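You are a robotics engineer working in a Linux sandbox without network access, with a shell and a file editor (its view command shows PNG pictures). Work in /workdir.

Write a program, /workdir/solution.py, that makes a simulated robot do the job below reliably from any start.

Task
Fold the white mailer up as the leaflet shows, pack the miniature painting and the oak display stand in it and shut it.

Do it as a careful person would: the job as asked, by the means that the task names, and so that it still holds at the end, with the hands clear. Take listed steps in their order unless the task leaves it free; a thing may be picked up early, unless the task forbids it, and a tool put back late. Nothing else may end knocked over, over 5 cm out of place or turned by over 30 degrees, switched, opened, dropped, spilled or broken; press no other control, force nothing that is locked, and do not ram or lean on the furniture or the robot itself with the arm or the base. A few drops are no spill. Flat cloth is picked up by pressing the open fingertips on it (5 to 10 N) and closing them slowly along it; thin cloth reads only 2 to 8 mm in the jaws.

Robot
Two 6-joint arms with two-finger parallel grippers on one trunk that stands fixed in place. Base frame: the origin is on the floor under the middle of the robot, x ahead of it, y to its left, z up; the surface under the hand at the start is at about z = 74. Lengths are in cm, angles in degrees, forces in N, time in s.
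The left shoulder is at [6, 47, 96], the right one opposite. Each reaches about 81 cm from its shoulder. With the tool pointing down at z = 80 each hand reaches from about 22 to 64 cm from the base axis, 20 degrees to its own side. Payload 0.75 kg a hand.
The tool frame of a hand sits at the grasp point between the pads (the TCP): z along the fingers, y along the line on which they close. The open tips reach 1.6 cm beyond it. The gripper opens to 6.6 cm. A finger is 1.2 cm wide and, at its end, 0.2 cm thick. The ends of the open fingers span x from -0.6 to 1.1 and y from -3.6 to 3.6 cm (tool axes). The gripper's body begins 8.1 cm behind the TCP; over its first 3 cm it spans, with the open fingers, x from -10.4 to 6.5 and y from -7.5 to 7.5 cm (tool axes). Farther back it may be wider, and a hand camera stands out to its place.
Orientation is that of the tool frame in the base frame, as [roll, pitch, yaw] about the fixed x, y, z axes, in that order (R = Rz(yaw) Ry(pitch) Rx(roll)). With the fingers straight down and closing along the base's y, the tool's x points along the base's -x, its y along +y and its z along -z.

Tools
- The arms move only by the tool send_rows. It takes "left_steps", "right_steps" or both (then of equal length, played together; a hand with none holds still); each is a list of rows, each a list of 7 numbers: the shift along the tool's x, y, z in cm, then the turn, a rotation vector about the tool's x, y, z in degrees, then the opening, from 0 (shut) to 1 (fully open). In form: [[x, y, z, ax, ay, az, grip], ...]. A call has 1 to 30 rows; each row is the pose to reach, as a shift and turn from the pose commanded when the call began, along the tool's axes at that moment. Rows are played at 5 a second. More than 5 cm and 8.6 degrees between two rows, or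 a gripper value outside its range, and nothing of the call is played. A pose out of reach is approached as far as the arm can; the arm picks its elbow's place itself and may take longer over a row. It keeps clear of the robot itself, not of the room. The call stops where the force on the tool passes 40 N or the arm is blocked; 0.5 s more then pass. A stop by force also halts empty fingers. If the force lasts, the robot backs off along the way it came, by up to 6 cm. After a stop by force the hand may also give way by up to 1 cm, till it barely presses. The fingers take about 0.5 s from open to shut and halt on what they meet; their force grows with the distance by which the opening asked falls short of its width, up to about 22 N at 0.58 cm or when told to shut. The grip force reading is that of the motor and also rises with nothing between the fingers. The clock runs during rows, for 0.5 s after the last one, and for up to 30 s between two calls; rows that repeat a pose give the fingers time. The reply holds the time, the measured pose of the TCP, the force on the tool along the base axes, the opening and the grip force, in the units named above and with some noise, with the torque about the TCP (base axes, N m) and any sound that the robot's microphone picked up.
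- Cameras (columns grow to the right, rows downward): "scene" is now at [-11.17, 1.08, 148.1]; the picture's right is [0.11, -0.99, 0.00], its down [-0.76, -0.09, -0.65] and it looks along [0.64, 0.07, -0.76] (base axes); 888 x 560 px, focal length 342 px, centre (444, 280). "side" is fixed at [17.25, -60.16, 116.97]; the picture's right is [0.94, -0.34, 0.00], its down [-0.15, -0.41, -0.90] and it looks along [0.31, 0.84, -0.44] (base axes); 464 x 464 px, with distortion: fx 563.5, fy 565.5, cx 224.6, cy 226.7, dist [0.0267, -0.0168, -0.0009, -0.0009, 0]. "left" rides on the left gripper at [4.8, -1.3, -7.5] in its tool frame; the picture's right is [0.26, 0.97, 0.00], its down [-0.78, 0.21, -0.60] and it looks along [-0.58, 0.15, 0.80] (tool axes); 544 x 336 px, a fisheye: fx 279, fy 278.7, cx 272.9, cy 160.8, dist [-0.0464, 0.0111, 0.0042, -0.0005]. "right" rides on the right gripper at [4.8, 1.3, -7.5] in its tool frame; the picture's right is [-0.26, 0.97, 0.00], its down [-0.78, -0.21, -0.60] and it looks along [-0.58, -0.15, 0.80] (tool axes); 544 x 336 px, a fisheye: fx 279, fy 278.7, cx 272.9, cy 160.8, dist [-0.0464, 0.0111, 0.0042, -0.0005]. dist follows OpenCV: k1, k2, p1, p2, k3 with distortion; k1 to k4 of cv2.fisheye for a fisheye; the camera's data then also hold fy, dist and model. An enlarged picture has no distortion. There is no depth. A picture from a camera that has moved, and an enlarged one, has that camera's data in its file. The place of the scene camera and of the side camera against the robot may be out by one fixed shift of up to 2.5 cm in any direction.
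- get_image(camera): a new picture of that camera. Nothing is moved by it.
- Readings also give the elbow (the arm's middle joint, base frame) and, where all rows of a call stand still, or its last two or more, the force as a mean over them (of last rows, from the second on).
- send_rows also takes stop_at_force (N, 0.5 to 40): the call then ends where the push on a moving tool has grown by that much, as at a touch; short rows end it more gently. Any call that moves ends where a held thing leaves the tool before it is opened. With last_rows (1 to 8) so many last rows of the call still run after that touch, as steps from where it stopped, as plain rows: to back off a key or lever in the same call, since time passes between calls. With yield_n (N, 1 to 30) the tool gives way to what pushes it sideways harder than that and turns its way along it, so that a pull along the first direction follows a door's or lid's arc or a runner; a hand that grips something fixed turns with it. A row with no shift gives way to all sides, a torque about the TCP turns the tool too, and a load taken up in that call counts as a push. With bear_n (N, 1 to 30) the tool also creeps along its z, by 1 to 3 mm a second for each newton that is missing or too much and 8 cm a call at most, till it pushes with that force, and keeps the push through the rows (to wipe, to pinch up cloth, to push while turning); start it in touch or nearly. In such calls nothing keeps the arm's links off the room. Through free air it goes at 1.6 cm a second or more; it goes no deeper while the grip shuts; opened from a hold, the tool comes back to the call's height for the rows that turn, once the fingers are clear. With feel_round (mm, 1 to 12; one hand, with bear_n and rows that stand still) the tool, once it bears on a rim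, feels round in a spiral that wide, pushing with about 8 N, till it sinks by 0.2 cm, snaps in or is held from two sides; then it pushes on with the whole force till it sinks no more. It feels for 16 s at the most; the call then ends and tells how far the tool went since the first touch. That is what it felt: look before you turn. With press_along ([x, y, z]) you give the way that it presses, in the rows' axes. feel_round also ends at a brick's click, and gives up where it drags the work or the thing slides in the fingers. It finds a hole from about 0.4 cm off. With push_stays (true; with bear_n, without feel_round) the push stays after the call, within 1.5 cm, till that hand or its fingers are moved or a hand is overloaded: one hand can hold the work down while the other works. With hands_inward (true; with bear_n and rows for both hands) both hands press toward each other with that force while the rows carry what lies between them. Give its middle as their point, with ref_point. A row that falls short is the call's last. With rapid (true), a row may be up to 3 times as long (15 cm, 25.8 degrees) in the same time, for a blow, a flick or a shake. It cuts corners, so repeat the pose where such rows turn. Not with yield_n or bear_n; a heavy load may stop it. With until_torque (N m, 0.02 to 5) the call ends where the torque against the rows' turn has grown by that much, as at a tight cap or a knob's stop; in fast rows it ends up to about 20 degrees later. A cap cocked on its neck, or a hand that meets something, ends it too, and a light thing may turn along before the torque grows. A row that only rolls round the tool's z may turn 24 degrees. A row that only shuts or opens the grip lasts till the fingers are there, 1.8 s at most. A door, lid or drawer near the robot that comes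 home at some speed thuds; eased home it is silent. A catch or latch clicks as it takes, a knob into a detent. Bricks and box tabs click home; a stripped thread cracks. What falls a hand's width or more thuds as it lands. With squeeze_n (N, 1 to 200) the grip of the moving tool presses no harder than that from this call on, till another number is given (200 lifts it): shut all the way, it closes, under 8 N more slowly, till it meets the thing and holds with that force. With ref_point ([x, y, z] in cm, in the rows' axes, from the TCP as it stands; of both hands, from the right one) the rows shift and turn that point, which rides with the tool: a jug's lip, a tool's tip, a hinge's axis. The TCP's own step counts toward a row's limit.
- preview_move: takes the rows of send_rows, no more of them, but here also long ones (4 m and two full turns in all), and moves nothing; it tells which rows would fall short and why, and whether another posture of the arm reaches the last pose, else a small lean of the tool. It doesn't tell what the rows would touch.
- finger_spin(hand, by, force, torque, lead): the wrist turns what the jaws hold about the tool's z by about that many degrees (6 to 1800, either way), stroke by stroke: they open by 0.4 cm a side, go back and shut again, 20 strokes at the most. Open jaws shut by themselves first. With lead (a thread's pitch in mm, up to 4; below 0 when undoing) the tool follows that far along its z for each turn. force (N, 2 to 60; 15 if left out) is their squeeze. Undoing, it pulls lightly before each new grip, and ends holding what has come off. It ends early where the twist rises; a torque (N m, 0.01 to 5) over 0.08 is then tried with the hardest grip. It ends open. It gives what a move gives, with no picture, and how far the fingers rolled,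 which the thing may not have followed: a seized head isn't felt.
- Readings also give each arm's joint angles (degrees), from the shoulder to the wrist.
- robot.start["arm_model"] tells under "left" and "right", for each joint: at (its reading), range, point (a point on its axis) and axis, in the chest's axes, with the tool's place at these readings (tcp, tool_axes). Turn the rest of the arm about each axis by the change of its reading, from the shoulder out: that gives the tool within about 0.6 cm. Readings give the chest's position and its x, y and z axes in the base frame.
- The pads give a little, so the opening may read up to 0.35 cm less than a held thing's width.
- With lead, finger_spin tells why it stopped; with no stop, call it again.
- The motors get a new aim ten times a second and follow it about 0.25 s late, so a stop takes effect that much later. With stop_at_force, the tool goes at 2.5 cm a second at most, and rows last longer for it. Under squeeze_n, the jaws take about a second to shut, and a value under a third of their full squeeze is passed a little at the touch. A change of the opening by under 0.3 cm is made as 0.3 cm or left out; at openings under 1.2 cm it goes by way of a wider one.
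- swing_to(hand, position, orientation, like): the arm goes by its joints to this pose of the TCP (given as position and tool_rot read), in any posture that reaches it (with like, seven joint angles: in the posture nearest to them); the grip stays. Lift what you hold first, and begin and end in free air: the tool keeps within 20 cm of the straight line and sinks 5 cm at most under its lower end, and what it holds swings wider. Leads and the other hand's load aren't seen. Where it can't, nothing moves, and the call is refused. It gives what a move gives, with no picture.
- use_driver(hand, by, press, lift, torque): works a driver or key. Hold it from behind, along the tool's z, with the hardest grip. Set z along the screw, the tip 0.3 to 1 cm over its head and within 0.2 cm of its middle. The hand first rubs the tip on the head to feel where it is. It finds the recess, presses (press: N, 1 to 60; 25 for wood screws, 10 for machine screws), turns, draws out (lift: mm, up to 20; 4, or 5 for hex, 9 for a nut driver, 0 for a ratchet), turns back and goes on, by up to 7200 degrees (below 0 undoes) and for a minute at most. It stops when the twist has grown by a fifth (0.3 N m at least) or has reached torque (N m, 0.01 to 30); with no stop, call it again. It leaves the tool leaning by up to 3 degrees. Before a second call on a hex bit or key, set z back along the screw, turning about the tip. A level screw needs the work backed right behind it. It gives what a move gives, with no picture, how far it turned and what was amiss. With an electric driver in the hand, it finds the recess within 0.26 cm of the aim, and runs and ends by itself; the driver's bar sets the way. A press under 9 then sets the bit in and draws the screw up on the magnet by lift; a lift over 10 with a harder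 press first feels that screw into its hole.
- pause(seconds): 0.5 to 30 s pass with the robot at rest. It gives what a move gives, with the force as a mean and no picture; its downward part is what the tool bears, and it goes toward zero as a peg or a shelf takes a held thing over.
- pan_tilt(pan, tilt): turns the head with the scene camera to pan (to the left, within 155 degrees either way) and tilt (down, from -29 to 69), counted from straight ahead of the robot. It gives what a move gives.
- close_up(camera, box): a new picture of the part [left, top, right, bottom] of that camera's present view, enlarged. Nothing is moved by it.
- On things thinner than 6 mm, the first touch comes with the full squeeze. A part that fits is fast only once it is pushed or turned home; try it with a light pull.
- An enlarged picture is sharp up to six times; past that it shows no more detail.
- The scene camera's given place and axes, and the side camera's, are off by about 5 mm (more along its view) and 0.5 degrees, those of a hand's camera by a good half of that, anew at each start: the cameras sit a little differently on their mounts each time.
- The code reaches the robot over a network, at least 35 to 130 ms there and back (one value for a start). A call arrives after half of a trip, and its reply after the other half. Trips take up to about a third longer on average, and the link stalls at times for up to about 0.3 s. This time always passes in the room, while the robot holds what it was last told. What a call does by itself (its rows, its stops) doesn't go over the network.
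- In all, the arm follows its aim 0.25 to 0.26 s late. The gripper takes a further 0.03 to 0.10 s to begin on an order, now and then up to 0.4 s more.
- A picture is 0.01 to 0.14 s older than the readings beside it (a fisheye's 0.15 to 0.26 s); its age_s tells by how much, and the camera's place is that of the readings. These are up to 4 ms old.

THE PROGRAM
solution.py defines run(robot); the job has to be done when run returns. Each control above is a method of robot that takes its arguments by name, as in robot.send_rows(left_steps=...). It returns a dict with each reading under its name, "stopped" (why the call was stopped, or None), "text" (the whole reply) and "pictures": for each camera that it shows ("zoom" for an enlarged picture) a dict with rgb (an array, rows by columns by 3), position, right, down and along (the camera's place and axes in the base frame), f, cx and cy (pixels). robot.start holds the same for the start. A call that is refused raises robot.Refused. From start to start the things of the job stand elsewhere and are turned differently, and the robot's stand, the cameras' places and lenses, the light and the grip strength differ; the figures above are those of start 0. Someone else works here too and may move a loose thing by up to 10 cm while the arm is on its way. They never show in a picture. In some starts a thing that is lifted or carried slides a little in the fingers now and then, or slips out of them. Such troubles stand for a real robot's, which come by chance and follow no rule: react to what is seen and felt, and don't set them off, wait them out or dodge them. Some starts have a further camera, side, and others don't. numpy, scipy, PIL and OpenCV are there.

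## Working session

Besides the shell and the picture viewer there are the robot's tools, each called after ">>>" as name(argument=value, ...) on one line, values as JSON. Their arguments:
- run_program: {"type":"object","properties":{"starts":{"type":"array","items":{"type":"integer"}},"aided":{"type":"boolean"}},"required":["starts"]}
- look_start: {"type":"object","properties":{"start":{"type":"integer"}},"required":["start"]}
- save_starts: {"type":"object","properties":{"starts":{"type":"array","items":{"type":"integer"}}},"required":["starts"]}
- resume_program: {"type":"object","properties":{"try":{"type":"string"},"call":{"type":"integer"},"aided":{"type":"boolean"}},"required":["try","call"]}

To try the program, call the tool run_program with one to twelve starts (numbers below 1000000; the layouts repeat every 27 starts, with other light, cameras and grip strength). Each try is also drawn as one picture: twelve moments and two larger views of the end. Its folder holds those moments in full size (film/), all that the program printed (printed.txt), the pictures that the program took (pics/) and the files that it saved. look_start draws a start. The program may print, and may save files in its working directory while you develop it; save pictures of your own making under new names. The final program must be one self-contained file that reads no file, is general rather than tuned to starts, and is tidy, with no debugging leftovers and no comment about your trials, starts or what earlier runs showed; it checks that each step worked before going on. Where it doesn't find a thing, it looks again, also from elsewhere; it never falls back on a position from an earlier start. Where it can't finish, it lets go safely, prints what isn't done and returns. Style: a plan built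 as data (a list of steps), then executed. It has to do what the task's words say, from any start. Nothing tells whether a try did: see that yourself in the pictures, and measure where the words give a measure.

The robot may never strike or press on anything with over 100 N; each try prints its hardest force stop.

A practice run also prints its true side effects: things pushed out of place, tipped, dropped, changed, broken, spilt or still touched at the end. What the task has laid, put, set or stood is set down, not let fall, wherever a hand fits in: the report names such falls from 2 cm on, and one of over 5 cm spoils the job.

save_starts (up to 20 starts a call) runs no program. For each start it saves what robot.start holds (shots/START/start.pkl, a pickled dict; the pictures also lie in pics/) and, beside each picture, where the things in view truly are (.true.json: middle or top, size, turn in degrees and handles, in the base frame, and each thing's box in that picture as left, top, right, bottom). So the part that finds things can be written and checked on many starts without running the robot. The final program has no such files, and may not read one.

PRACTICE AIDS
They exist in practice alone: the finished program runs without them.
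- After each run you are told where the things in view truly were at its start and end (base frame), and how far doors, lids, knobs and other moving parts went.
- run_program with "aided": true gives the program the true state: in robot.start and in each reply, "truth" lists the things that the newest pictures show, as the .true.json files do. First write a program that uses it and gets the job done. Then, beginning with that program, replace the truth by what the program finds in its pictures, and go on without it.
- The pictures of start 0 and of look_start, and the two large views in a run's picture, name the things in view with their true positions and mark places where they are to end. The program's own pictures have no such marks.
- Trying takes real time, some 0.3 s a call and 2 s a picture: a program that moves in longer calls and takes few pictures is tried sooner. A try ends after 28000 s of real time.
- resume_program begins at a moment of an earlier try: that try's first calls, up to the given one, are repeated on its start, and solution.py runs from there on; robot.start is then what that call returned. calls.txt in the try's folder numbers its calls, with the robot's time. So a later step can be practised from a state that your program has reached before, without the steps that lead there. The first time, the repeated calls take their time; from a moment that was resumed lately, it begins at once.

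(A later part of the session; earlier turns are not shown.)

>>> resume_program(try="039_start4", call=227, aided=true)

```text
start 4: the program ran to its end; ended at 688 s after 41 calls; force stops 0; side effects: none; picture: runs/043_start4/film.png
truly, at the start (base frame, cm): white mailer middle [36.2, 12.9, 74.1], turned -126.0 degrees; miniature painting middle [35.5, 42.6, 74.9], turned -35.0 degrees; white mailer inside top [36.5, 12.7, 74.3], turned -126.0 degrees; oak display stand middle [43.8, -13.6, 74.8], turned -30.0 degrees; white mailer right wall top middle [27.1, 0.2, 74.1], turned to 0.0 degrees (shut 90.0, open 0.0); white mailer right outer wall middle [29.0, 2.9, 74.1], turned to -0.0 degrees (shut 90.0, open 0.0); white mailer right inner wall middle [25.2, -2.4, 74.1], turned to 0.0 degrees (shut 90.0, open 0.0); white mailer right back ear middle [36.4, -1.4, 74.1], turned to 0.0 degrees (shut 90.0, open 0.0); white mailer right front ear middle [22.6, 8.5, 74.1], turned to -0.0 degrees (shut 90.0, open 0.0); white mailer right lid wing middle [44.1, -5.5, 74.1], turned to 0.0 degrees (shut 90.0, open 0.0); white mailer back wall middle [43.2, 7.9, 74.1], turned to -0.0 degrees (shut 90.0, open 0.0); white mailer front wall middle [29.2, 17.9, 74.1], turned to 0.0 degrees (shut 90.0, open 0.0); white mailer lid middle [50.1, 3.0, 74.1], turned to -0.0 degrees (shut 90.0, open 0.0); white mailer left front ear middle [36.0, 27.2, 74.1], turned to -0.0 degrees (shut 90.0, open 0.0); white mailer left inner wall middle [47.2, 28.2, 74.1], turned to 0.0 degrees (shut 90.0, open 0.0); white mailer left wall top middle [45.3, 25.6, 74.1], turned to 0.0 degrees (shut 90.0, open 0.0)
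truly, at the end (base frame, cm): white mailer middle [35.8, 2.2, 74.1], turned -82.0 degrees; miniature painting middle [35.5, 42.6, 74.9], turned -35.0 degrees; white mailer inside top [36.2, 2.3, 74.3], turned -82.0 degrees; oak display stand middle [48.0, -27.3, 74.8], turned 1.0 degrees; white mailer left lid wing middle [40.8, 13.4, 85.6], turned to 13.5 degrees (shut 90.0, open 0.0); white mailer left inner wall middle [33.3, 20.4, 75.8], turned to 35.1 degrees (shut 90.0, open 0.0); white mailer right inner wall middle [38.4, -16.2, 75.3], turned to 22.6 degrees (shut 90.0, open 0.0); white mailer right lid wing middle [44.2, -7.1, 85.6], turned to 1.4 degrees (shut 90.0, open 0.0); white mailer left wall top middle [33.7, 17.7, 74.2], turned to -0.1 degrees (shut 90.0, open 0.0); white mailer right wall top middle [38.0, -13.2, 74.2], turned to 0.4 degrees (shut 90.0, open 0.0); white mailer left back ear middle [38.0, 12.0, 77.2], turned to 80.8 degrees (shut 90.0, open 0.0); white mailer left outer wall middle [34.1, 14.4, 74.2], turned to 0.0 degrees (shut 90.0, open 0.0); white mailer right front ear middle [33.4, -7.2, 77.4], turned to 89.3 degrees (shut 90.0, open 0.0); white mailer left front ear middle [30.6, 11.6, 77.3], turned to 66.2 degrees (shut 90.0, open 0.0); white mailer right outer wall middle [37.5, -9.9, 74.2], turned to 0.3 degrees (shut 90.0, open 0.0); white mailer right back ear middle [40.6, -6.5, 77.2], turned to 81.2 degrees (shut 90.0, open 0.0)
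truly, parts that move: white mailer right wall top turns from 90 (shut) to 0 (open) degrees: 0 at the start, 0 to 0.4 on the way, 0.4 at the end; white mailer right outer wall turns from 90 (shut) to 0 (open) degrees: -0 at the start, -0 to 1.9 on the way, 0.3 at the end; white mailer right inner wall turns from 90 (shut) to 0 (open) degrees: 0 at the start, 0 to 22.6 on the way, 22.6 at the end; white mailer right back ear turns from 90 (shut) to 0 (open) degrees: 0 at the start, 0 to 92 on the way, 81.2 at the end; white mailer right front ear turns from 90 (shut) to 0 (open) degrees: -0 at the start, -0 to 117.6 on the way, 89.3 at the end; white mailer right lid wing turns from 90 (shut) to 0 (open) degrees: 0 at the start, 0 to 3.8 on the way, 1.4 at the end; white mailer back wall turns from 90 (shut) to 0 (open) degrees: -0 at the start, -0 to 86.8 on the way, 83.1 at the end; white mailer front wall turns from 90 (shut) to 0 (open) degrees: 0 at the start, 0 to 92.7 on the way, 80.2 at the end
n=34 Ltop=-1 RbE=84 RfE=87 Rin=23 Rout=2 b=85 f=92
   box 36.6,3.9,-86 tilt2 Lin=34 Ltop=-1 RbE=84 RfE=87 Rin=23 Rout=2 b=85 f=92
== lockL
side 4 l: [-12.07  -1.57   7.88] miss0.3 gap 3.0 g0 F[-5. -3. -5.] box 37.4,1.4,-85 LbE=81 LfE=82 Lin=66 Ltop=5 RbE=85 RfE=117 RlidW=4 b=86 f=92
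side 7 l: [-8.41 -1.53  8.  ] miss0.4 gap 4.17 g0 F[-4. -2.  4.] box 36.5,1.8,-84 LbE=81 LfE=82 Lin=35 LlidW=14 RbE=85 RfE=118 RlidW=2 b=85 f=92
side 10 l: [-7.34 -1.99  7.2 ] miss0.5 gap 4.17 g0 F[-8. -5.  6.] box 36.5,1.8,-84 LbE=81 LfE=82 Lin=35 LlidW=14 RbE=85 RfE=118 RlidW=2 b=85 f=92
side 12 l: [-6.84 -2.13  6.3 ] miss0.7 gap 4.17 g0 F[-10.  -7.   3.] box 36.5,1.8,-84 LbE=81 LfE=82 Lin=35 LlidW=14 RbE=85 RfE=118 RlidW=2 b=85 f=92
side 14 l: [-6.49 -2.1   5.28] miss0.8 gap 4.17 g0 F[-11.  -6.   2.] box 36.5,1.8,-84 LbE=81 LfE=82 Lin=35 LlidW=14 RbE=85 RfE=118 RlidW=2 b=85 f=92
side 16 l: [-6.43 -1.82  4.56] miss0.4 gap 3.63 g2 F[-8. -3.  7.] box 36.5,1.8,-84 LbE=81 LfE=82 Lin=35 LlidW=14 RbE=85 RfE=118 RlidW=2 b=85 f=92
side 18 l: [-6.75 -1.74  3.85] miss0.3 gap 3.15 g2 F[-7. -3.  7.] box 36.4,1.8,-84 LbE=81 LfE=76 Lin=35 LlidW=14 RbE=85 RfE=118 RlidW=2 b=83 f=92
side 20 l: [-7.34 -1.56  2.88] miss0.6 gap 2.73 g0 F[-7. -2.  5.] box 36.3,1.9,-84 LbE=81 LfE=62 Lin=35 LlidW=14 RbE=85 RfE=117 RlidW=2 b=83 f=93
side 22 l: [-7.96 -1.61  2.27] miss0.7 gap 2.16 g0 F[-11.  -4.   4.] box 36.3,1.9,-84 LbE=81 LfE=48 Lin=35 RbE=85 RfE=117 RlidW=2 b=83 f=93
shut l: [-9.04 -1.58  2.44] miss0.2 gap 0.99 g0 F[-12.  -4.   3.] box 36.1,1.9,-83 LbE=81 LfE=52 Lin=35 LlidW=14 RbE=84 RfE=117 RlidW=2 b=83 f=92
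squeeze l: [-8.91 -1.54  2.53] miss0.3 gap 0.17 g14 F[15.  8. -6.] box 35.7,2.2,-82 LbE=80 LfE=62 Lin=35 LlidW=14 RbE=79 RfE=116 RlidW=1 b=84 f=92
down l: [-8.84 -1.35  2.44] miss0.6 gap 0.13 g13 F[-10.  -6.  26.] box 35.7,2.2,-82 LbE=80 LfE=63 Lin=35 LlidW=14 RbE=79 RfE=116 RlidW=1 b=84 f=93
open l: [-9.31 -1.74  2.1 ] miss0.5 gap 2.52 g0 F[11.  7. -8.] box 35.8,2.2,-82 LbE=81 LfE=63 Lin=35 LlidW=14 RbE=79 RfE=116 RlidW=1 b=85 f=93
open l: [-9.11 -1.69  2.18] miss0.4 gap 5.52 g0 F[-0. -0. -6.] box 35.8,2.2,-82 LbE=81 LfE=64 Lin=35 LlidW=14 RbE=79 RfE=116 RlidW=1 b=85 f=93
out l: [-9.   -5.63 11.48] miss0.3 gap 5.52 g0 F[-2.  0. -9.] box 35.8,2.2,-82 LbE=81 LfE=64 LlidW=14 RbE=79 RfE=116 Rin=23 RlidW=1 b=85 f=93
look scene [ 0.18  0.21 -0.   -0.    0.   -0.82] [ 36.84   3.64 -85.48] front=92~3 back=91~1 lid=-1~2 left outer=90~10 left inner=90~10 42/288
FAILED the mailer is not where it was
```

```bash
cd /workdir; head -18 runs/043_start4/printed.txt | cut -c1-170
```

```text
resumed after square 630.5 630.5
== brace
above r: [ 7.5  -0.18  6.71] miss0.5 gap 5.98 g0 F[  7. -12.   6.] box 36.8,4.1,-86 LbE=81 LfE=82 RbE=85 RfE=89 Rin=23 b=83 f=73 lid=1
on r: [ 7.36 -0.01  5.92] miss0.3 gap 5.92 g0 F[  8. -10.  16.] box 36.8,4.1,-86 LbE=81 LfE=82 RbE=88 RfE=92 Rin=23 b=83 f=75 lid=1
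shut r: [7.39 0.13 5.08] miss0.3 gap 2.27 g0 F[ 10. -10.  21.] box 36.7,4.0,-86 LbE=81 LfE=82 RbE=87 RfE=87 Rin=23 b=87 f=92
braced r: [7.44 0.13 5.08] miss0.2 gap 2.25 g0 F[-9. 12.  6.] box 36.7,4.0,-86 LbE=81 LfE=82 RbE=86 RfE=87 Rin=23 b=87 f=92
   box 36.7,4.0,-86 LbE=81 LfE=82 RbE=86 RfE=87 Rin=23 b=87 f=92
== upL
up 0 l: [-19.4   -1.73   3.91] miss0.1 gap 0.0 g5 F[-4. -2. -9.] box 36.7,4.0,-86 tilt1 Lin=37 Lout=3 Ltop=6 RbE=86 RfE=86 Rin=23 b=87 f=92
up 3 l: [-16.05  -1.72   7.32] miss0.1 gap 0.0 g5 F[-2.  3. -7.] box 36.7,3.9,-86 tilt2 LbE=81 LfE=83 Lin=54 Lout=13 Ltop=13 RbE=85 RfE=88 Rout=2 b=85 f=92
up 6 l: [-11.5   -1.75   9.53] miss0.1 gap 0.0 g4 F[-9. -8.  4.] box 36.6,3.9,-86 tilt2 LbE=81 LfE=82 Lin=34 LlidW=14 Ltop=-2 RbE=85 RfE=87 Rout=2 f=92
up 9 l: [-6.29 -1.68  9.59] miss0.1 gap 0.0 g5 F[-10.  -9.   4.] box 36.6,3.9,-86 tilt2 LbE=81 LfE=82 LlidW=14 RbE=84 RfE=87 Rin=23 Rout=2 b=85 f=92
off l: [-21.28  -1.94   7.39] miss0.2 gap 0.0 g4 F[ 5.  9. -8.] box 36.6,3.9,-86 tilt2 Lin=34 Ltop=-1 RbE=84 RfE=87 Rin=23 Rout=2 b=85 f=92
   box 36.6,3.9,-86 tilt2 Lin=34 Ltop=-1 RbE=84 RfE=87 Rin=23 Rout=2 b=85 f=92
== lockL
side 4 l: [-12.07  -1.57   7.88] miss0.3 gap 3.0 g0 F[-5. -3. -5.] box 37.4,1.4,-85 LbE=81 LfE=82 Lin=66 Ltop=5 RbE=85 RfE=117 RlidW=4 b=86 f=92
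side 7 l: [-8.41 -1.53  8.  ] miss0.4 gap 4.17 g0 F[-4. -2.  4.] box 36.5,1.8,-84 LbE=81 LfE=82 Lin=35 LlidW=14 RbE=85 RfE=118 RlidW=2 b=85 f=92
side 10 l: [-7.34 -1.99  7.2 ] miss0.5 gap 4.17 g0 F[-8. -5.  6.] box 36.5,1.8,-84 LbE=81 LfE=82 Lin=35 LlidW=14 RbE=85 RfE=118 RlidW=2 b=85 f=92
```

```bash
cd /workdir && ls && wc -l dev/*.py
```

```text
__pycache__
dev
pics
runs
shots
solution.py
start0
tmp
  248 dev/core.py
  134 dev/core_old.py
   54 dev/dbg.py
   19 dev/e1.py
   12 dev/e10.py
   11 dev/e11.py
   34 dev/e2.py
   38 dev/e3.py
   36 dev/e4.py
   51 dev/e5.py
   21 dev/e6.py
   38 dev/e7.py
   15 dev/e8.py
   19 dev/e9.py
  340 dev/job.py
  115 dev/lib0.py
   84 dev/mock.py
   68 dev/opt.py
   14 dev/q.py
   23 dev/run.py
   16 dev/sheet.py
    9 dev/tools.py
  200 dev/vis.py
 1599 total
```

```bash
cd /workdir && cat dev/job.py
```

```text
# ---------------------------------------------------------------- the job
CAMERA = [f'cam {k}' for k in ('x', 'y', 'z', 'rx', 'ry', 'rz')]
PLACE = ('x', 'y', 'yaw')
SIDE = {'left': -1, 'right': 1}
OTHER = {'left': 'right', 'right': 'left'}
X, Y = np.eye(3)[:2]
HINGE, WALL = 5.65, 5.9
SPRING = 0.015                                                        # N cm per degree, for each cm of a crease
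LENGTH = {name: np.ptp(OUTLINES[name]@np.abs(out[::-1])) for name, (_, _, out, _) in PANELS.items()}


def lean(to_x, to_y, x):
    """Tool axes for a hand whose wrist leans by these angles toward the mailer's X and Y."""
    return frame([-np.tan(np.radians(to_x)), -np.tan(np.radians(to_y)), -1], x)


def pose(s, outward, backward, spin):
    """Tool axes for a hand that leans toward side s and toward the lid; spin turns the tool's x from that side toward the lid."""
    z = lean(s*outward, backward, X)[:, 2]
    return turn(np.degrees(np.arccos(-z[2]))*unit(np.cross(-UP, z)+1e-9))@frame(-UP, [s*cosd(spin), sind(spin), 0])


class Eyes(Rig):
    """Learns the mailer's place and the errors of arms and cameras from every picture, by a Kalman filter."""
    PARTS = {'left': slice(3, 15), 'right': slice(15, 27), 'scene': slice(27, 33)}
    PIVOT = np.array([35, 5, TABLE])

    def __init__(self, robot):
        super().__init__(robot)
        self.state = {}
        self.scene = robot.get_image(camera='scene')['pictures']['scene']
        self.mounts = {camera: np.zeros(6) for camera in self.PARTS}
        self.doubt = np.diag(np.array([2, 2, 2]+[0.8, 0.8, 0.8, 2.5, 0.8, 3, 0.08, 0.08, 0.1, 0.35, 0.35, 0.35]*2+[1.3, 1.3, 2, 0.6, 0.6, 0.6])**2)

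    @property
    def axes(self):
        return rot('z', self.state['yaw'])

    @property
    def origin(self):
        return np.array([self.state['x'], self.state['y'], TABLE])

    def disturbed(self, moved, turned):
        self.doubt[:3, :3] += np.diag([moved, moved, turned])**2

    def find_mounts(self):
        for hand, arm in self.arms.items():
            p, R = arm.read()
            found = fit_fingers(View(self.robot.get_image(camera=hand)['pictures'][hand]), p, R, arm.gap)
            self.mounts[hand][:3] = R.T@[found['state'][k] for k in CAMERA[:3]]

    def close_up(self, at, half):
        u, v = View(self.scene).pixels(at); wide = half*self.scene['f']/np.linalg.norm(at-self.scene['position'])
        return self.robot.close_up(camera='scene', box=[int(u-wide), int(v-0.63*wide), int(u+wide), int(v+0.63*wide)])['pictures']['zoom']

    def view(self, camera, picture):
        """The picture as from the camera's true place, and how that place depends on the filter's values."""
        slope = np.zeros((6, len(self.doubt))); mount = self.mounts[camera]
        if camera == 'scene':
            view = View(picture, self.PIVOT, mount[:3], turn(mount[3:])); slope[:, self.PARTS[camera]] = np.eye(6)
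        else:
            arm = self.arms[camera]; p0, R0 = arm.read(); p, R, points, axes = chain(camera, arm.joints()+arm.offset)
            view = View(picture, p0+R0@TIP, p-p0+(R-R0)@TIP+R@mount[:3], R@turn(mount[3:])@R0.T)
            slope[:, self.PARTS[camera]] = np.block([[np.radians(np.cross(axes, view.pivot-points)).T, R, 0*R], [axes.T, 0*R, R]])
        slope[0, 0] = slope[1, 1] = slope[5, 2] = -1; slope[:3, 2] = np.radians(np.cross(view.pivot-self.origin, UP))
        return view, slope

    def look(self, camera, **creases):
        """Finds the mailer in a new picture; creases names the angles to be measured, and how far each may be off."""
        picture = self.close_up(self.origin+self.axes@[0, 5, 3], 33) if camera == 'scene' else self.robot.get_image(camera=camera)['pictures'][camera]
        view, slope = self.view(camera, picture)
        moved, _, turned = np.sqrt(np.diag(self.doubt)[:3]); before = np.array([self.state[k] for k in PLACE])
        if moved > 0.6:
            self.state = fit(view, self.state, dict(x=moved, y=moved, yaw=turned), (3, 2, 1.5, 1))['state']; view, slope = self.view(camera, picture)
        expected = slope@self.doubt@slope.T+np.diag([0.02]*3+[0.03]*3 if camera == 'scene' else [0.07]*3+[0.18]*3)**2
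        spread = np.minimum(2*np.sqrt(np.diag(expected)), [1.5]*3+[4]*3)
        found = fit(view, self.state, {**dict(zip(CAMERA, spread)), **creases}, (2, 1.4)*bool(spread[3:5].max() > 2)+(1., 0.5, 0.25, 0.12))
        error = np.array([found['state'].pop(k) for k in CAMERA]); self.state = found['state']
        gain = self.doubt@slope.T@np.linalg.inv(expected+found['doubt'][:6, :6]); change = gain@(error+slope[:, :3]@([self.state[k] for k in PLACE]-before))
        self.doubt = self.doubt-gain@slope@self.doubt
        self.state.update(zip(PLACE, before+change[:3]))
        for name, part in self.PARTS.items():
            self.mounts[name] += change[part][-6:]
        for hand, arm in self.arms.items():
            arm.offset = arm.offset+change[self.PARTS[hand]][:6]
        seen(self, camera, error, creases, found)
        if camera == 'scene' and found['on'].sum() < 0.15*found['vis'].sum():
            raise Failed('the mailer is not where it was')
        return found


class Job(Eyes):
    def aim(self, at, R, gap=OPEN, side=0, push=0., bite=0.):
        """An aim given in the mailer's frame; push is downward."""
        return Aim(self.origin+self.axes@np.array(at, float), self.axes@R, gap, side, -push*UP, bite)

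    def act(self, ways, **options):
        stopped = self.move(ways, **options)
        if stopped:
            raise Failed(stopped)

    def rise(self, *hands, height=14.):
        ways = {}
        for hand in hands:
            aim = self.arms[hand].aim
            ways[hand] = [replace(aim, push=np.zeros(3)), replace(aim, at=np.array([*aim.at[:2], max(aim.at[2], TABLE+height)]), push=np.zeros(3))]
        self.move(ways, step=3.)

    def aside(self, *hands):
        self.travel({hand: Aim(np.array([36, -29.*SIDE[hand]+2, TABLE+19]), frame([0, 0.3*SIDE[hand], -1], [-1, -SIDE[hand], 0])) for hand in hands})

    def hold(self, hand, at, R, push=15.):
        """Presses the blank down with shut fingers."""
        self.travel({hand: self.aim([*at, 9], R, 0)})
        self.move({hand: self.aim([*at, 1.2], R, 0)}, free=True)
        self.act({hand: [self.aim([*at, THICK], R, 0), self.aim([*at, THICK], R, 0, push=push)]}, step=0.5)

    def calibrate(self):
        self.look('scene')
        for hand in HANDS:
            s = SIDE[hand]
            for ahead, forward, outward, spin in ((0, 0, 15, 0), (4, -35, 15, 50), (0, 30, 30, -50), (6, -15, 45, 0)):
                R = frame([-np.tan(np.radians(forward)), s*np.tan(np.radians(outward)), -1], rot('z', spin)@[-0.5, -s, 0])
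                self.travel({hand: Aim(self.origin+[ahead, -s*10, 10], R)}); self.look(hand)
            self.aside(hand)

    def drag(self, x, y, yaw, reach=12.5):
        def both(z, push=0.):
            return {hand: self.aim([SIDE[hand]*reach, 0, z], lean(SIDE[hand]*12, 0, SIDE[hand]*X), 0, push=push) for hand in HANDS}
        self.travel(both(3)); self.act(both(THICK), step=0.7); self.act(both(THICK, 7))
        self.state.update(x=x, y=y, yaw=yaw)
        self.act(both(THICK, 7), step=0.8, spin=3); self.act(both(THICK)); self.move(both(5)); self.disturbed(1.5, 6)

    def straddle(self, hand, name, crease, out, length, x, goal):
        """Lifts a flap off the table: one finger stands just inside its crease, the other grips its edge, and the hand rolls."""
        arm = self.arms[hand]; out = np.array(out, float); R = frame(-UP, x); side = -int(np.sign(R[:, 1]@out)); wide = min(OPEN, length+0.8)
        axis = np.cross(out, UP); level = -np.degrees(0.37/wide)

        def at(roll, z=THICK, gap=wide, **more):
            return self.aim(np.array([*crease, z])-0.35*out, turn(roll*axis)@R, gap, side, **more)
        self.travel({hand: at(level, 7)}); self.move({hand: at(level, 3)}, free=True); self.disturbed(0.3, 1); self.look(hand, **{name: 5})
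        self.move({hand: at(level, 1.2)}, step=0.7, free=True)
        self.act({hand: at(level)}, step=0.3); rep(self, 'down', hand)
        for _ in range(6):
            angle = self.state.get(name, 0.); grip = 0.2+length*cosd(angle); push = 12 if angle < 15 else 6
            self.act({hand: at(level, push=push)})
            self.move({hand: at(level, gap=grip, bite=1.5 if angle < 30 else 0.8, push=push)}, squeeze_n=10, hold=2); rep(self, 'close', hand)
            while angle >= 30 and grip > THICK and not self.gripping(hand):
                grip = max(THICK, min(grip, arm.gap)-0.6); angle = np.degrees(np.arccos((grip-THICK)/length))
                self.move({hand: at(level, gap=grip, bite=0.8, push=push)}, hold=1); rep(self, 'more', hand)
            pinched = arm.gap < 1; angle = 90 if pinched else angle; roll = min(goal-angle, 52)+level*(not pinched)
            grips = (THICK, THICK) if pinched else (grip-0.1, grip-0.4)
            stopped = self.move({hand: [at(roll*f, gap=gap, bite=1.5, push=push) for f, gap in zip((0.5, 1), grips)]}, spin=3, squeeze_n=20 if pinched else 10); rep(self, 'roll', hand)
            held = not stopped and self.last[hand+'_gripper_force'] > 3; reached = angle+roll-level
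            if held and pinched:
                self.last = self.robot.pause(seconds=30); rep(self, 'held', hand)
                self.move({hand: at(-5, gap=THICK, bite=1.5, push=push)}); self.move({hand: at(-5, gap=2.5, push=3)}, hold=1); rep(self, 'back', hand)
            else:
                self.act({hand: [replace(at(0, push=3), R=arm.aim.R), at(level, push=3)]}); rep(self, 'back', hand)
            if held:
                self.state[name] = (0.59 if pinched else 0.45)*reached
                if reached > goal-8:
                    break

    def gripping(self, hand):
        return self.last[hand+'_gripper_force'] > 6.5

    def lift_side(self, hand):
        s = SIDE[hand]
        self.straddle(hand, f'{hand} inner', (s*15.92, 0), s*X, 5.48, Y, 53); self.rise(hand, height=8); self.aside(hand)

    def lift_wing(self, hand='left'):
        s = SIDE[hand]
        self.straddle(hand, f'{hand} wing', (s*8.18, 17.6), s*X, 4.92, Y, 40); self.rise(hand, height=8)

    def lift_front(self, hand='left', along=4.):
        self.straddle(hand, 'front', (along, -HINGE), -Y, WALL, -X, 138); self.rise(hand, height=10)

    def against(self, name, angle, spot, R, gap=0., side=0, off=0., force=0., face=-1, **creases):
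        """The aim that puts a finger on a panel's outer face, the fingertip over spot, when the panel is folded to angle."""
        axes, origin = placed({**self.state, name: angle, **creases})[name]
        aim = Aim(origin+axes@[*spot, 0], self.axes@R, gap, side, -face*force*axes[:, 2])
        points = (aim.outline()-origin)@axes
        depth = np.max(-face*points[over(name, points), 2], initial=0)
        return replace(aim, at=aim.at+face*axes[:, 2]*(depth+THICK/2+off))

    def arc(self, name, keys, start, end, **more):
        """Aims that take a panel from one angle to another. keys has, for some angles, the spot to push on and the tool's axes."""
        angles = [k[0] for k in keys]; aims = []; rest = self.state.get(name, 0.); _, crease, out, _ = PANELS[name]
        for angle in np.linspace(start, end, int(abs(end-start)/6)+2):
            at = np.interp(angle, angles, range(len(keys))); i = min(int(at), len(keys)-2); (_, a, A), (_, b, B) = keys[i:i+2]
            spot = np.array(a)+(at-i)*(np.array(b)-a); R = A@turn((at-i)*rotvec(A.T@B))
            force = SPRING*LENGTH[name]*np.clip(min(angle-rest, angle/2), 0, None)/((spot-crease)@out)
            aims.append(replace(self.against(name, angle, spot, R, force=force, **more), note={name: angle}))
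        return aims

    def firm(self, hand, tolerance=0.1):
        """Pushes on till the hand is where it was aimed."""
        arm = self.arms[hand]; goal = arm.aim; way = unit(goal.push)
        for _ in range(3):
            short = (goal.at-arm.now().tip(goal.side))@way
            if short > tolerance:
                self.act({hand: replace(arm.aim, at=arm.aim.at+short*way)})
        return (goal.at-arm.now().tip(goal.side))@way

    def fold(self, hand, name, keys, angle, wait, approach, **more):
        """Over-folds a panel with a fingertip, and lets it spring back."""
        rest = self.state.get(name, 0.); path = self.arc(name, keys, rest-3, angle, **more)
        self.travel({hand: [replace(path[0], at=path[0].at+self.axes@v) for v in approach[:1]]})
        self.move({hand: [replace(path[0], at=path[0].at+self.axes@v) for v in approach[1:]]}, free=True); rep(self, 'near', hand)
        self.act({hand: path}, step=1.); rep(self, 'over', hand)
        self.firm(hand); rep(self, 'firm', hand, OTHER[hand])
        if wait:
            self.last = self.robot.pause(seconds=wait)
        self.state[name] = rest = max(rest, angle*(0.52+0.08*np.sqrt(wait/30)))
        path = self.arc(name, keys, angle, rest-12, **more)
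        self.act({hand: path}, step=1.5); rep(self, 'back', hand)
        return path[-1]

    def track(self, hand, aims):
        """Goes from aim to aim, and takes the miss at each into account for the next."""
        arm = self.arms[hand]; miss = np.zeros(3)
        for aim in aims:
            self.act({hand: replace(aim, at=aim.at+miss)}, step=0.6)
            miss += np.clip(0.7*(aim.at-arm.now().tip(aim.side)), -0.3, 0.3); rep(self, 'track', hand)

    def raise_back(self, angle=98, wait=20):
        self.hold('right', (2, -1.6), pose(1, 4, -15, 90))
        def fork(twist, back, up=0.7):
            return frame([1, -back, -up], rot('x', twist)@-Y)
        keys = [(18, (-7.3, 14), fork(5, 0)), (40, (-7.3, 13), fork(30, 0.1, 0.6)), (65, (-7.3, 12.5), fork(55, 0.15, 0.5)), (100, (-7.3, 12.4), fork(80, 0.05, 0.45))]
        R = fork(0, 0); side = -int(np.sign(R[2, 1])); hand = 'left'
        under = [self.aim([x, 14.6, z], R, OPEN, side) for x, z in ((-15, 5), (-15, 1.5), (-14, 0.7), (-12.3, 0.45), (-10.5, 0.35), (-8.9, 0.3), (-8.7, 1.5), (-7.3, 2.2))]
        self.travel({hand: under[0]}); self.look(hand); self.move({hand: under[1]}, free=True); self.track(hand, under[2:])
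        self.act({hand: self.arc('back', keys, 20, 60, gap=OPEN, side=side)}, step=1.); rep(self, 'half', hand)
        self.act({hand: self.arc('back', keys, 60, angle, gap=OPEN, side=side)}, step=1.); self.firm(hand); rep(self, 'over', hand, 'right')
        self.last = self.robot.pause(seconds=wait); self.state['back'] = 0.55*angle
        path = self.arc('back', keys, angle, 45, gap=OPEN, side=side)
        self.act({hand: path+[replace(path[-1], at=path[-1].at+self.axes@[-9, 0.5, 4])]}); rep(self, 'out', hand)
        self.rise(*HANDS); self.aside(*HANDS); self.disturbed(0.7, 3); self.look('scene', back=12, lid=8, **{'left back ear': 6, 'left wing': 8})

    def lid_grip(self, back, lid, gap, out=0., **more):
        """The left hand on the lid's faces, from the side."""
        axes, origin = placed({**self.state, 'back': back, 'lid': lid})['lid']; R = axes@frame([cosd(33), -sind(33), 0], Y)
        return Aim(origin+axes@[-6.8, 15.3, 0]-out*R[:, 2], R, gap, note=dict(back=back, lid=lid), **more)

    def fold_back(self, angle=143, wait=30):
        start, lid = self.state['back'], self.state.get('lid', 0.)
        def swing(a, b):
            return [self.lid_grip(t, np.interp(t, [85, 112], [0, -7]), THICK, bite=1.5, push=np.interp(t, [85, 105, 130], [0, 1, 1])*np.array([0, 0, -3.])) for t in np.linspace(a, b, int(abs(b-a)/6)+2)]
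        self.hold('right', (1, -1.2), pose(1, 3, -21, 90))
        self.travel({'left': self.lid_grip(start, lid, 5.5, 9)}); self.move({'left': self.lid_grip(start, lid, 5.5)}, free=True); rep(self, 'in', 'left')
        self.act({'left': self.lid_grip(start, lid, THICK, bite=1.5)}, squeeze_n=22, hold=3); rep(self, 'pinch', 'left')
        self.act({'left': swing(start, 112)}); rep(self, 'half', 'left', 'right')
        hold = self.arms['right'].aim; free = replace(hold, push=np.zeros(3))
        self.act({'right': [free, replace(free, at=free.at+self.axes@[0.5, -2.5, 7.5]), replace(free, at=free.at+self.axes@[22, -5, 11])]}, step=3.); rep(self, 'left', 'left')
        self.act({'left': swing(112, angle)}); rep(self, 'over', 'left')
        self.last = self.robot.pause(seconds=wait); rep(self, 'held', 'left')
        self.act({'left': swing(angle, 83)}); rep(self, 'back', 'left'); self.state.update(back=82, lid=-3)
        self.move({'left': [self.lid_grip(83, 0, 5.5), self.lid_grip(83, 0, 5.5), self.lid_grip(83, 0, 5.5, 9)]})
        self.aside(*HANDS); self.disturbed(1, 3)
        self.look('scene', back=8, lid=8, front=4, **{'left back ear': 8, 'right back ear': 8, 'left wing': 8})

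    def steady(self, hand):
        s = SIDE[hand]
        self.hold(hand, (s*3.6, -2.2), pose(s, 17, -3, 180), 12)

    def fold_ears(self, hand, angle=140, wait=30):
        s = SIDE[hand]; self.steady(OTHER[hand])
        for end, e, tools in (('back', 1, [(50, -13, -88), (43, -22, -90), (47, -28, -100)]), ('front', -1, [(42, -5, 0), (45, -7, 0), (45, -8, 0)])):
            keys = [(a, (s*13., e*8.3), pose(s, *tool)) for a, tool in zip((0, 70, 140), tools)]
            last = self.fold(hand, f'{hand} {end} ear', keys, angle, wait, [(s*6, e*1.5, 8), (s*4, e*1.5, 3), (0, e*1.2, 0)])
            self.move({hand: [replace(last, at=last.at+self.axes@v) for v in ([s*2, 0, 1], [s*6, 0, 7])]})
        self.rise(*HANDS); self.aside(*HANDS); self.disturbed(0.7, 3)
        self.look('scene', front=4, back=4, lid=4, **{f'{hand} front ear': 10, f'{hand} back ear': 10})

    def brace(self, hand):
        """Lays the open fingers across the two ears of a side and presses these down, which sets the front and the back wall upright."""
        s = SIDE[hand]; R = rot('z', -s*8)@pose(s, 58, 0, 0)

        def over_ears(top, gap, push=0.):
            return self.aim(np.array([s*9.2, 0, top])+1.4*R[:, 2]-0.8*R[:, 0], R, gap, push=push)
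        self.travel({hand: over_ears(10, 6)}); self.move({hand: over_ears(6.6, 6)}, free=True); rep(self, 'above', hand)
        self.act({hand: over_ears(5.95, 6, 6)}, step=0.3); rep(self, 'on', hand)
        self.act({hand: [over_ears(top, gap, 7) for top, gap in zip(np.linspace(5.8, 5, 6), np.linspace(5.4, 2.3, 6))]}, squeeze_n=15); rep(self, 'shut', hand)
        self.act({hand: over_ears(5, 2.3, 14)}); self.state.update(front=92, back=92); rep(self, 'braced', hand)

    def clamp(self, hand):
        """Holds the box by its front wall, which this sets upright."""
        s = SIDE[hand]; R = pose(s, 16, 0, 180)
        self.travel({hand: self.aim([s*3.5, -6.5, 10], R, 4.5)}); self.move({hand: self.aim([s*3.5, -6.5, 1.8], R, 4.5)}, free=True)
        self.act({hand: [self.aim([s*3.5, -HINGE, 1.8], R, 2.), self.aim([s*3.5, -HINGE, 1.8], R, THICK, bite=1.5)]}, squeeze_n=22, hold=3); self.state['front'] = 90
        self.act({hand: self.aim([s*3.5, -HINGE, 1.8], R, THICK, bite=1.5, push=10)}); rep(self, 'clamp', hand)

    def unclamp(self, hand):
        aim = replace(self.arms[hand].aim, push=np.zeros(3))
        self.move({hand: [aim, replace(aim, gap=3., bite=0.)]}, hold=2)

    def side_path(self, hand, shapes, y=-1.8):
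        """Aims for a fingertip on the inner wall. A shape holds the three creases' angles, the hand's lean, the tip's distance from
        the inner crease, its push inward and down, and the room that the other finger leaves behind the outer wall."""
        s = SIDE[hand]; aims = []
        for i in np.arange(0, len(shapes)-0.9, 1/3):
            outer, top, inner, tilt, reach, inward, down, spare = (np.interp(i, range(len(shapes)), v) for v in np.array(shapes, float).T)
            R = pose(s, tilt, np.interp(tilt, [8, 30], [-24, -10]), -90); side = int(np.sign(-s*R[0, 1])); shape = {f'{hand} outer': outer, f'{hand} top': top}
            aim = self.against(f'{hand} inner', inner, (s*(15.92+reach), y), R, side=side, **shape)
            axes, origin = placed({**self.state, **shape})[f'{hand} outer']
            span = np.max(side*(aim.at-origin-np.array([[s*15.22, 0, -THICK/2], [s*13, 0, -THICK/2]])@axes.T)@aim.R[:, 1])
            aims.append(replace(aim, at=np.array([*aim.at[:2], max(aim.at[2], TABLE+0.9)]), gap=0. if np.isnan(spare) else float(np.clip(span+spare, 3*(outer < 89), OPEN)),
                                push=self.axes@[-s*inward, 0, -down], note={**shape, f'{hand} inner': inner}))
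        return aims

    def raise_side(self, hand):
        s = SIDE[hand]; shut = np.nan
        path = self.side_path(hand, [(0, 0, 18, 38, 5., 0, 0, shut), (8, 6, 36, 38, 4.4, 1, 0, shut), (29, 9, 42, 38, 4., 1, 0, shut), (57, 10, 44, 38, 4., 1, 0, shut), (88, 10, 42, 38, 4.2, 1.5, 0, shut)])
        self.travel({hand: replace(path[0], at=path[0].at+self.axes@[s*2, 0, 6])}); self.move({hand: replace(path[0], at=path[0].at+self.axes@[s*1.5, 0, 0])}, free=True)
        for a in range(0, 12, 3):
            self.act({hand: path[a:a+4]}, step=1.); rep(self, f'up {a}', hand)
        self.act({hand: [replace(a, at=a.at+self.axes@[s*k/6, 0, k/5]) for k, a in enumerate(path[:4:-1])]+[replace(path[5], at=path[5].at+self.axes@[s*4, 0, 1])]}); rep(self, 'off', hand)
        self.state.update({f'{hand} outer': 45, f'{hand} top': 1, f'{hand} inner': 24})

    def fold_side(self, hand):
        s = SIDE[hand]
        path = self.side_path(hand, [(38, 1, 24, 52, 1.5, 0, 0, 1), (65, 4, 28, 42, 1.5, 1, 0, 1), (90, 5, 30, 32, 1.5, 2, 1, 1), (91, 15, 52, 26, 1.5, 7, 4, 1), (91, 45, 55, 20, 1.8, 6, 6, 0.8),
                                     (91, 72, 58, 14, 2.4, 3, 6, 0.5), (90, 86, 64, 8, 2.9, 0, 5, 0.4), (90, 90, 76, 3, 3.4, -1, 4, 0.3)])
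        self.travel({hand: replace(path[0], at=path[0].at+self.axes@[s*2, 0, 0])})
        for a, b in zip((0, 4, 7, 10, 12, 14, 16, 18, 20), (4, 7, 10, 12, 14, 16, 18, 20, 22)):
            self.act({hand: path[a:b]}, step=1., squeeze_n=12); rep(self, f'side {b}', hand)
        self.state.update({f'{hand} {k}': 90 for k in ('outer', 'top', 'inner')}); end = self.aim([s*8.97, -1.8, 2.5], pose(s, 0, -24, -90), 1.)
        self.act({hand: end}, hold=1); rep(self, 'shut', hand)
        self.act({hand: replace(end, bite=1.)}, hold=4); rep(self, 'squeeze', hand)
        self.act({hand: replace(end, bite=1., at=end.at-0.5*UP, push=-10*UP)}, hold=2, step=0.3); rep(self, 'down', hand)
        self.act({hand: replace(end, gap=2.5)}, hold=2); rep(self, 'open', hand)
        zoom(self, self.origin+self.axes@[s*8, 0, 3], 12)
        self.act({hand: replace(end, gap=5.5)}, hold=2); rep(self, 'open', hand)
        self.act({hand: replace(end, gap=5.5, at=end.at-10*end.R[:, 2])}); rep(self, 'out', hand)
        self.rise(*HANDS); self.aside(*HANDS); self.disturbed(0.7, 3)
        self.look('scene', front=4, back=4, lid=4, **{f'{hand} outer': 10, f'{hand} inner': 10})
```

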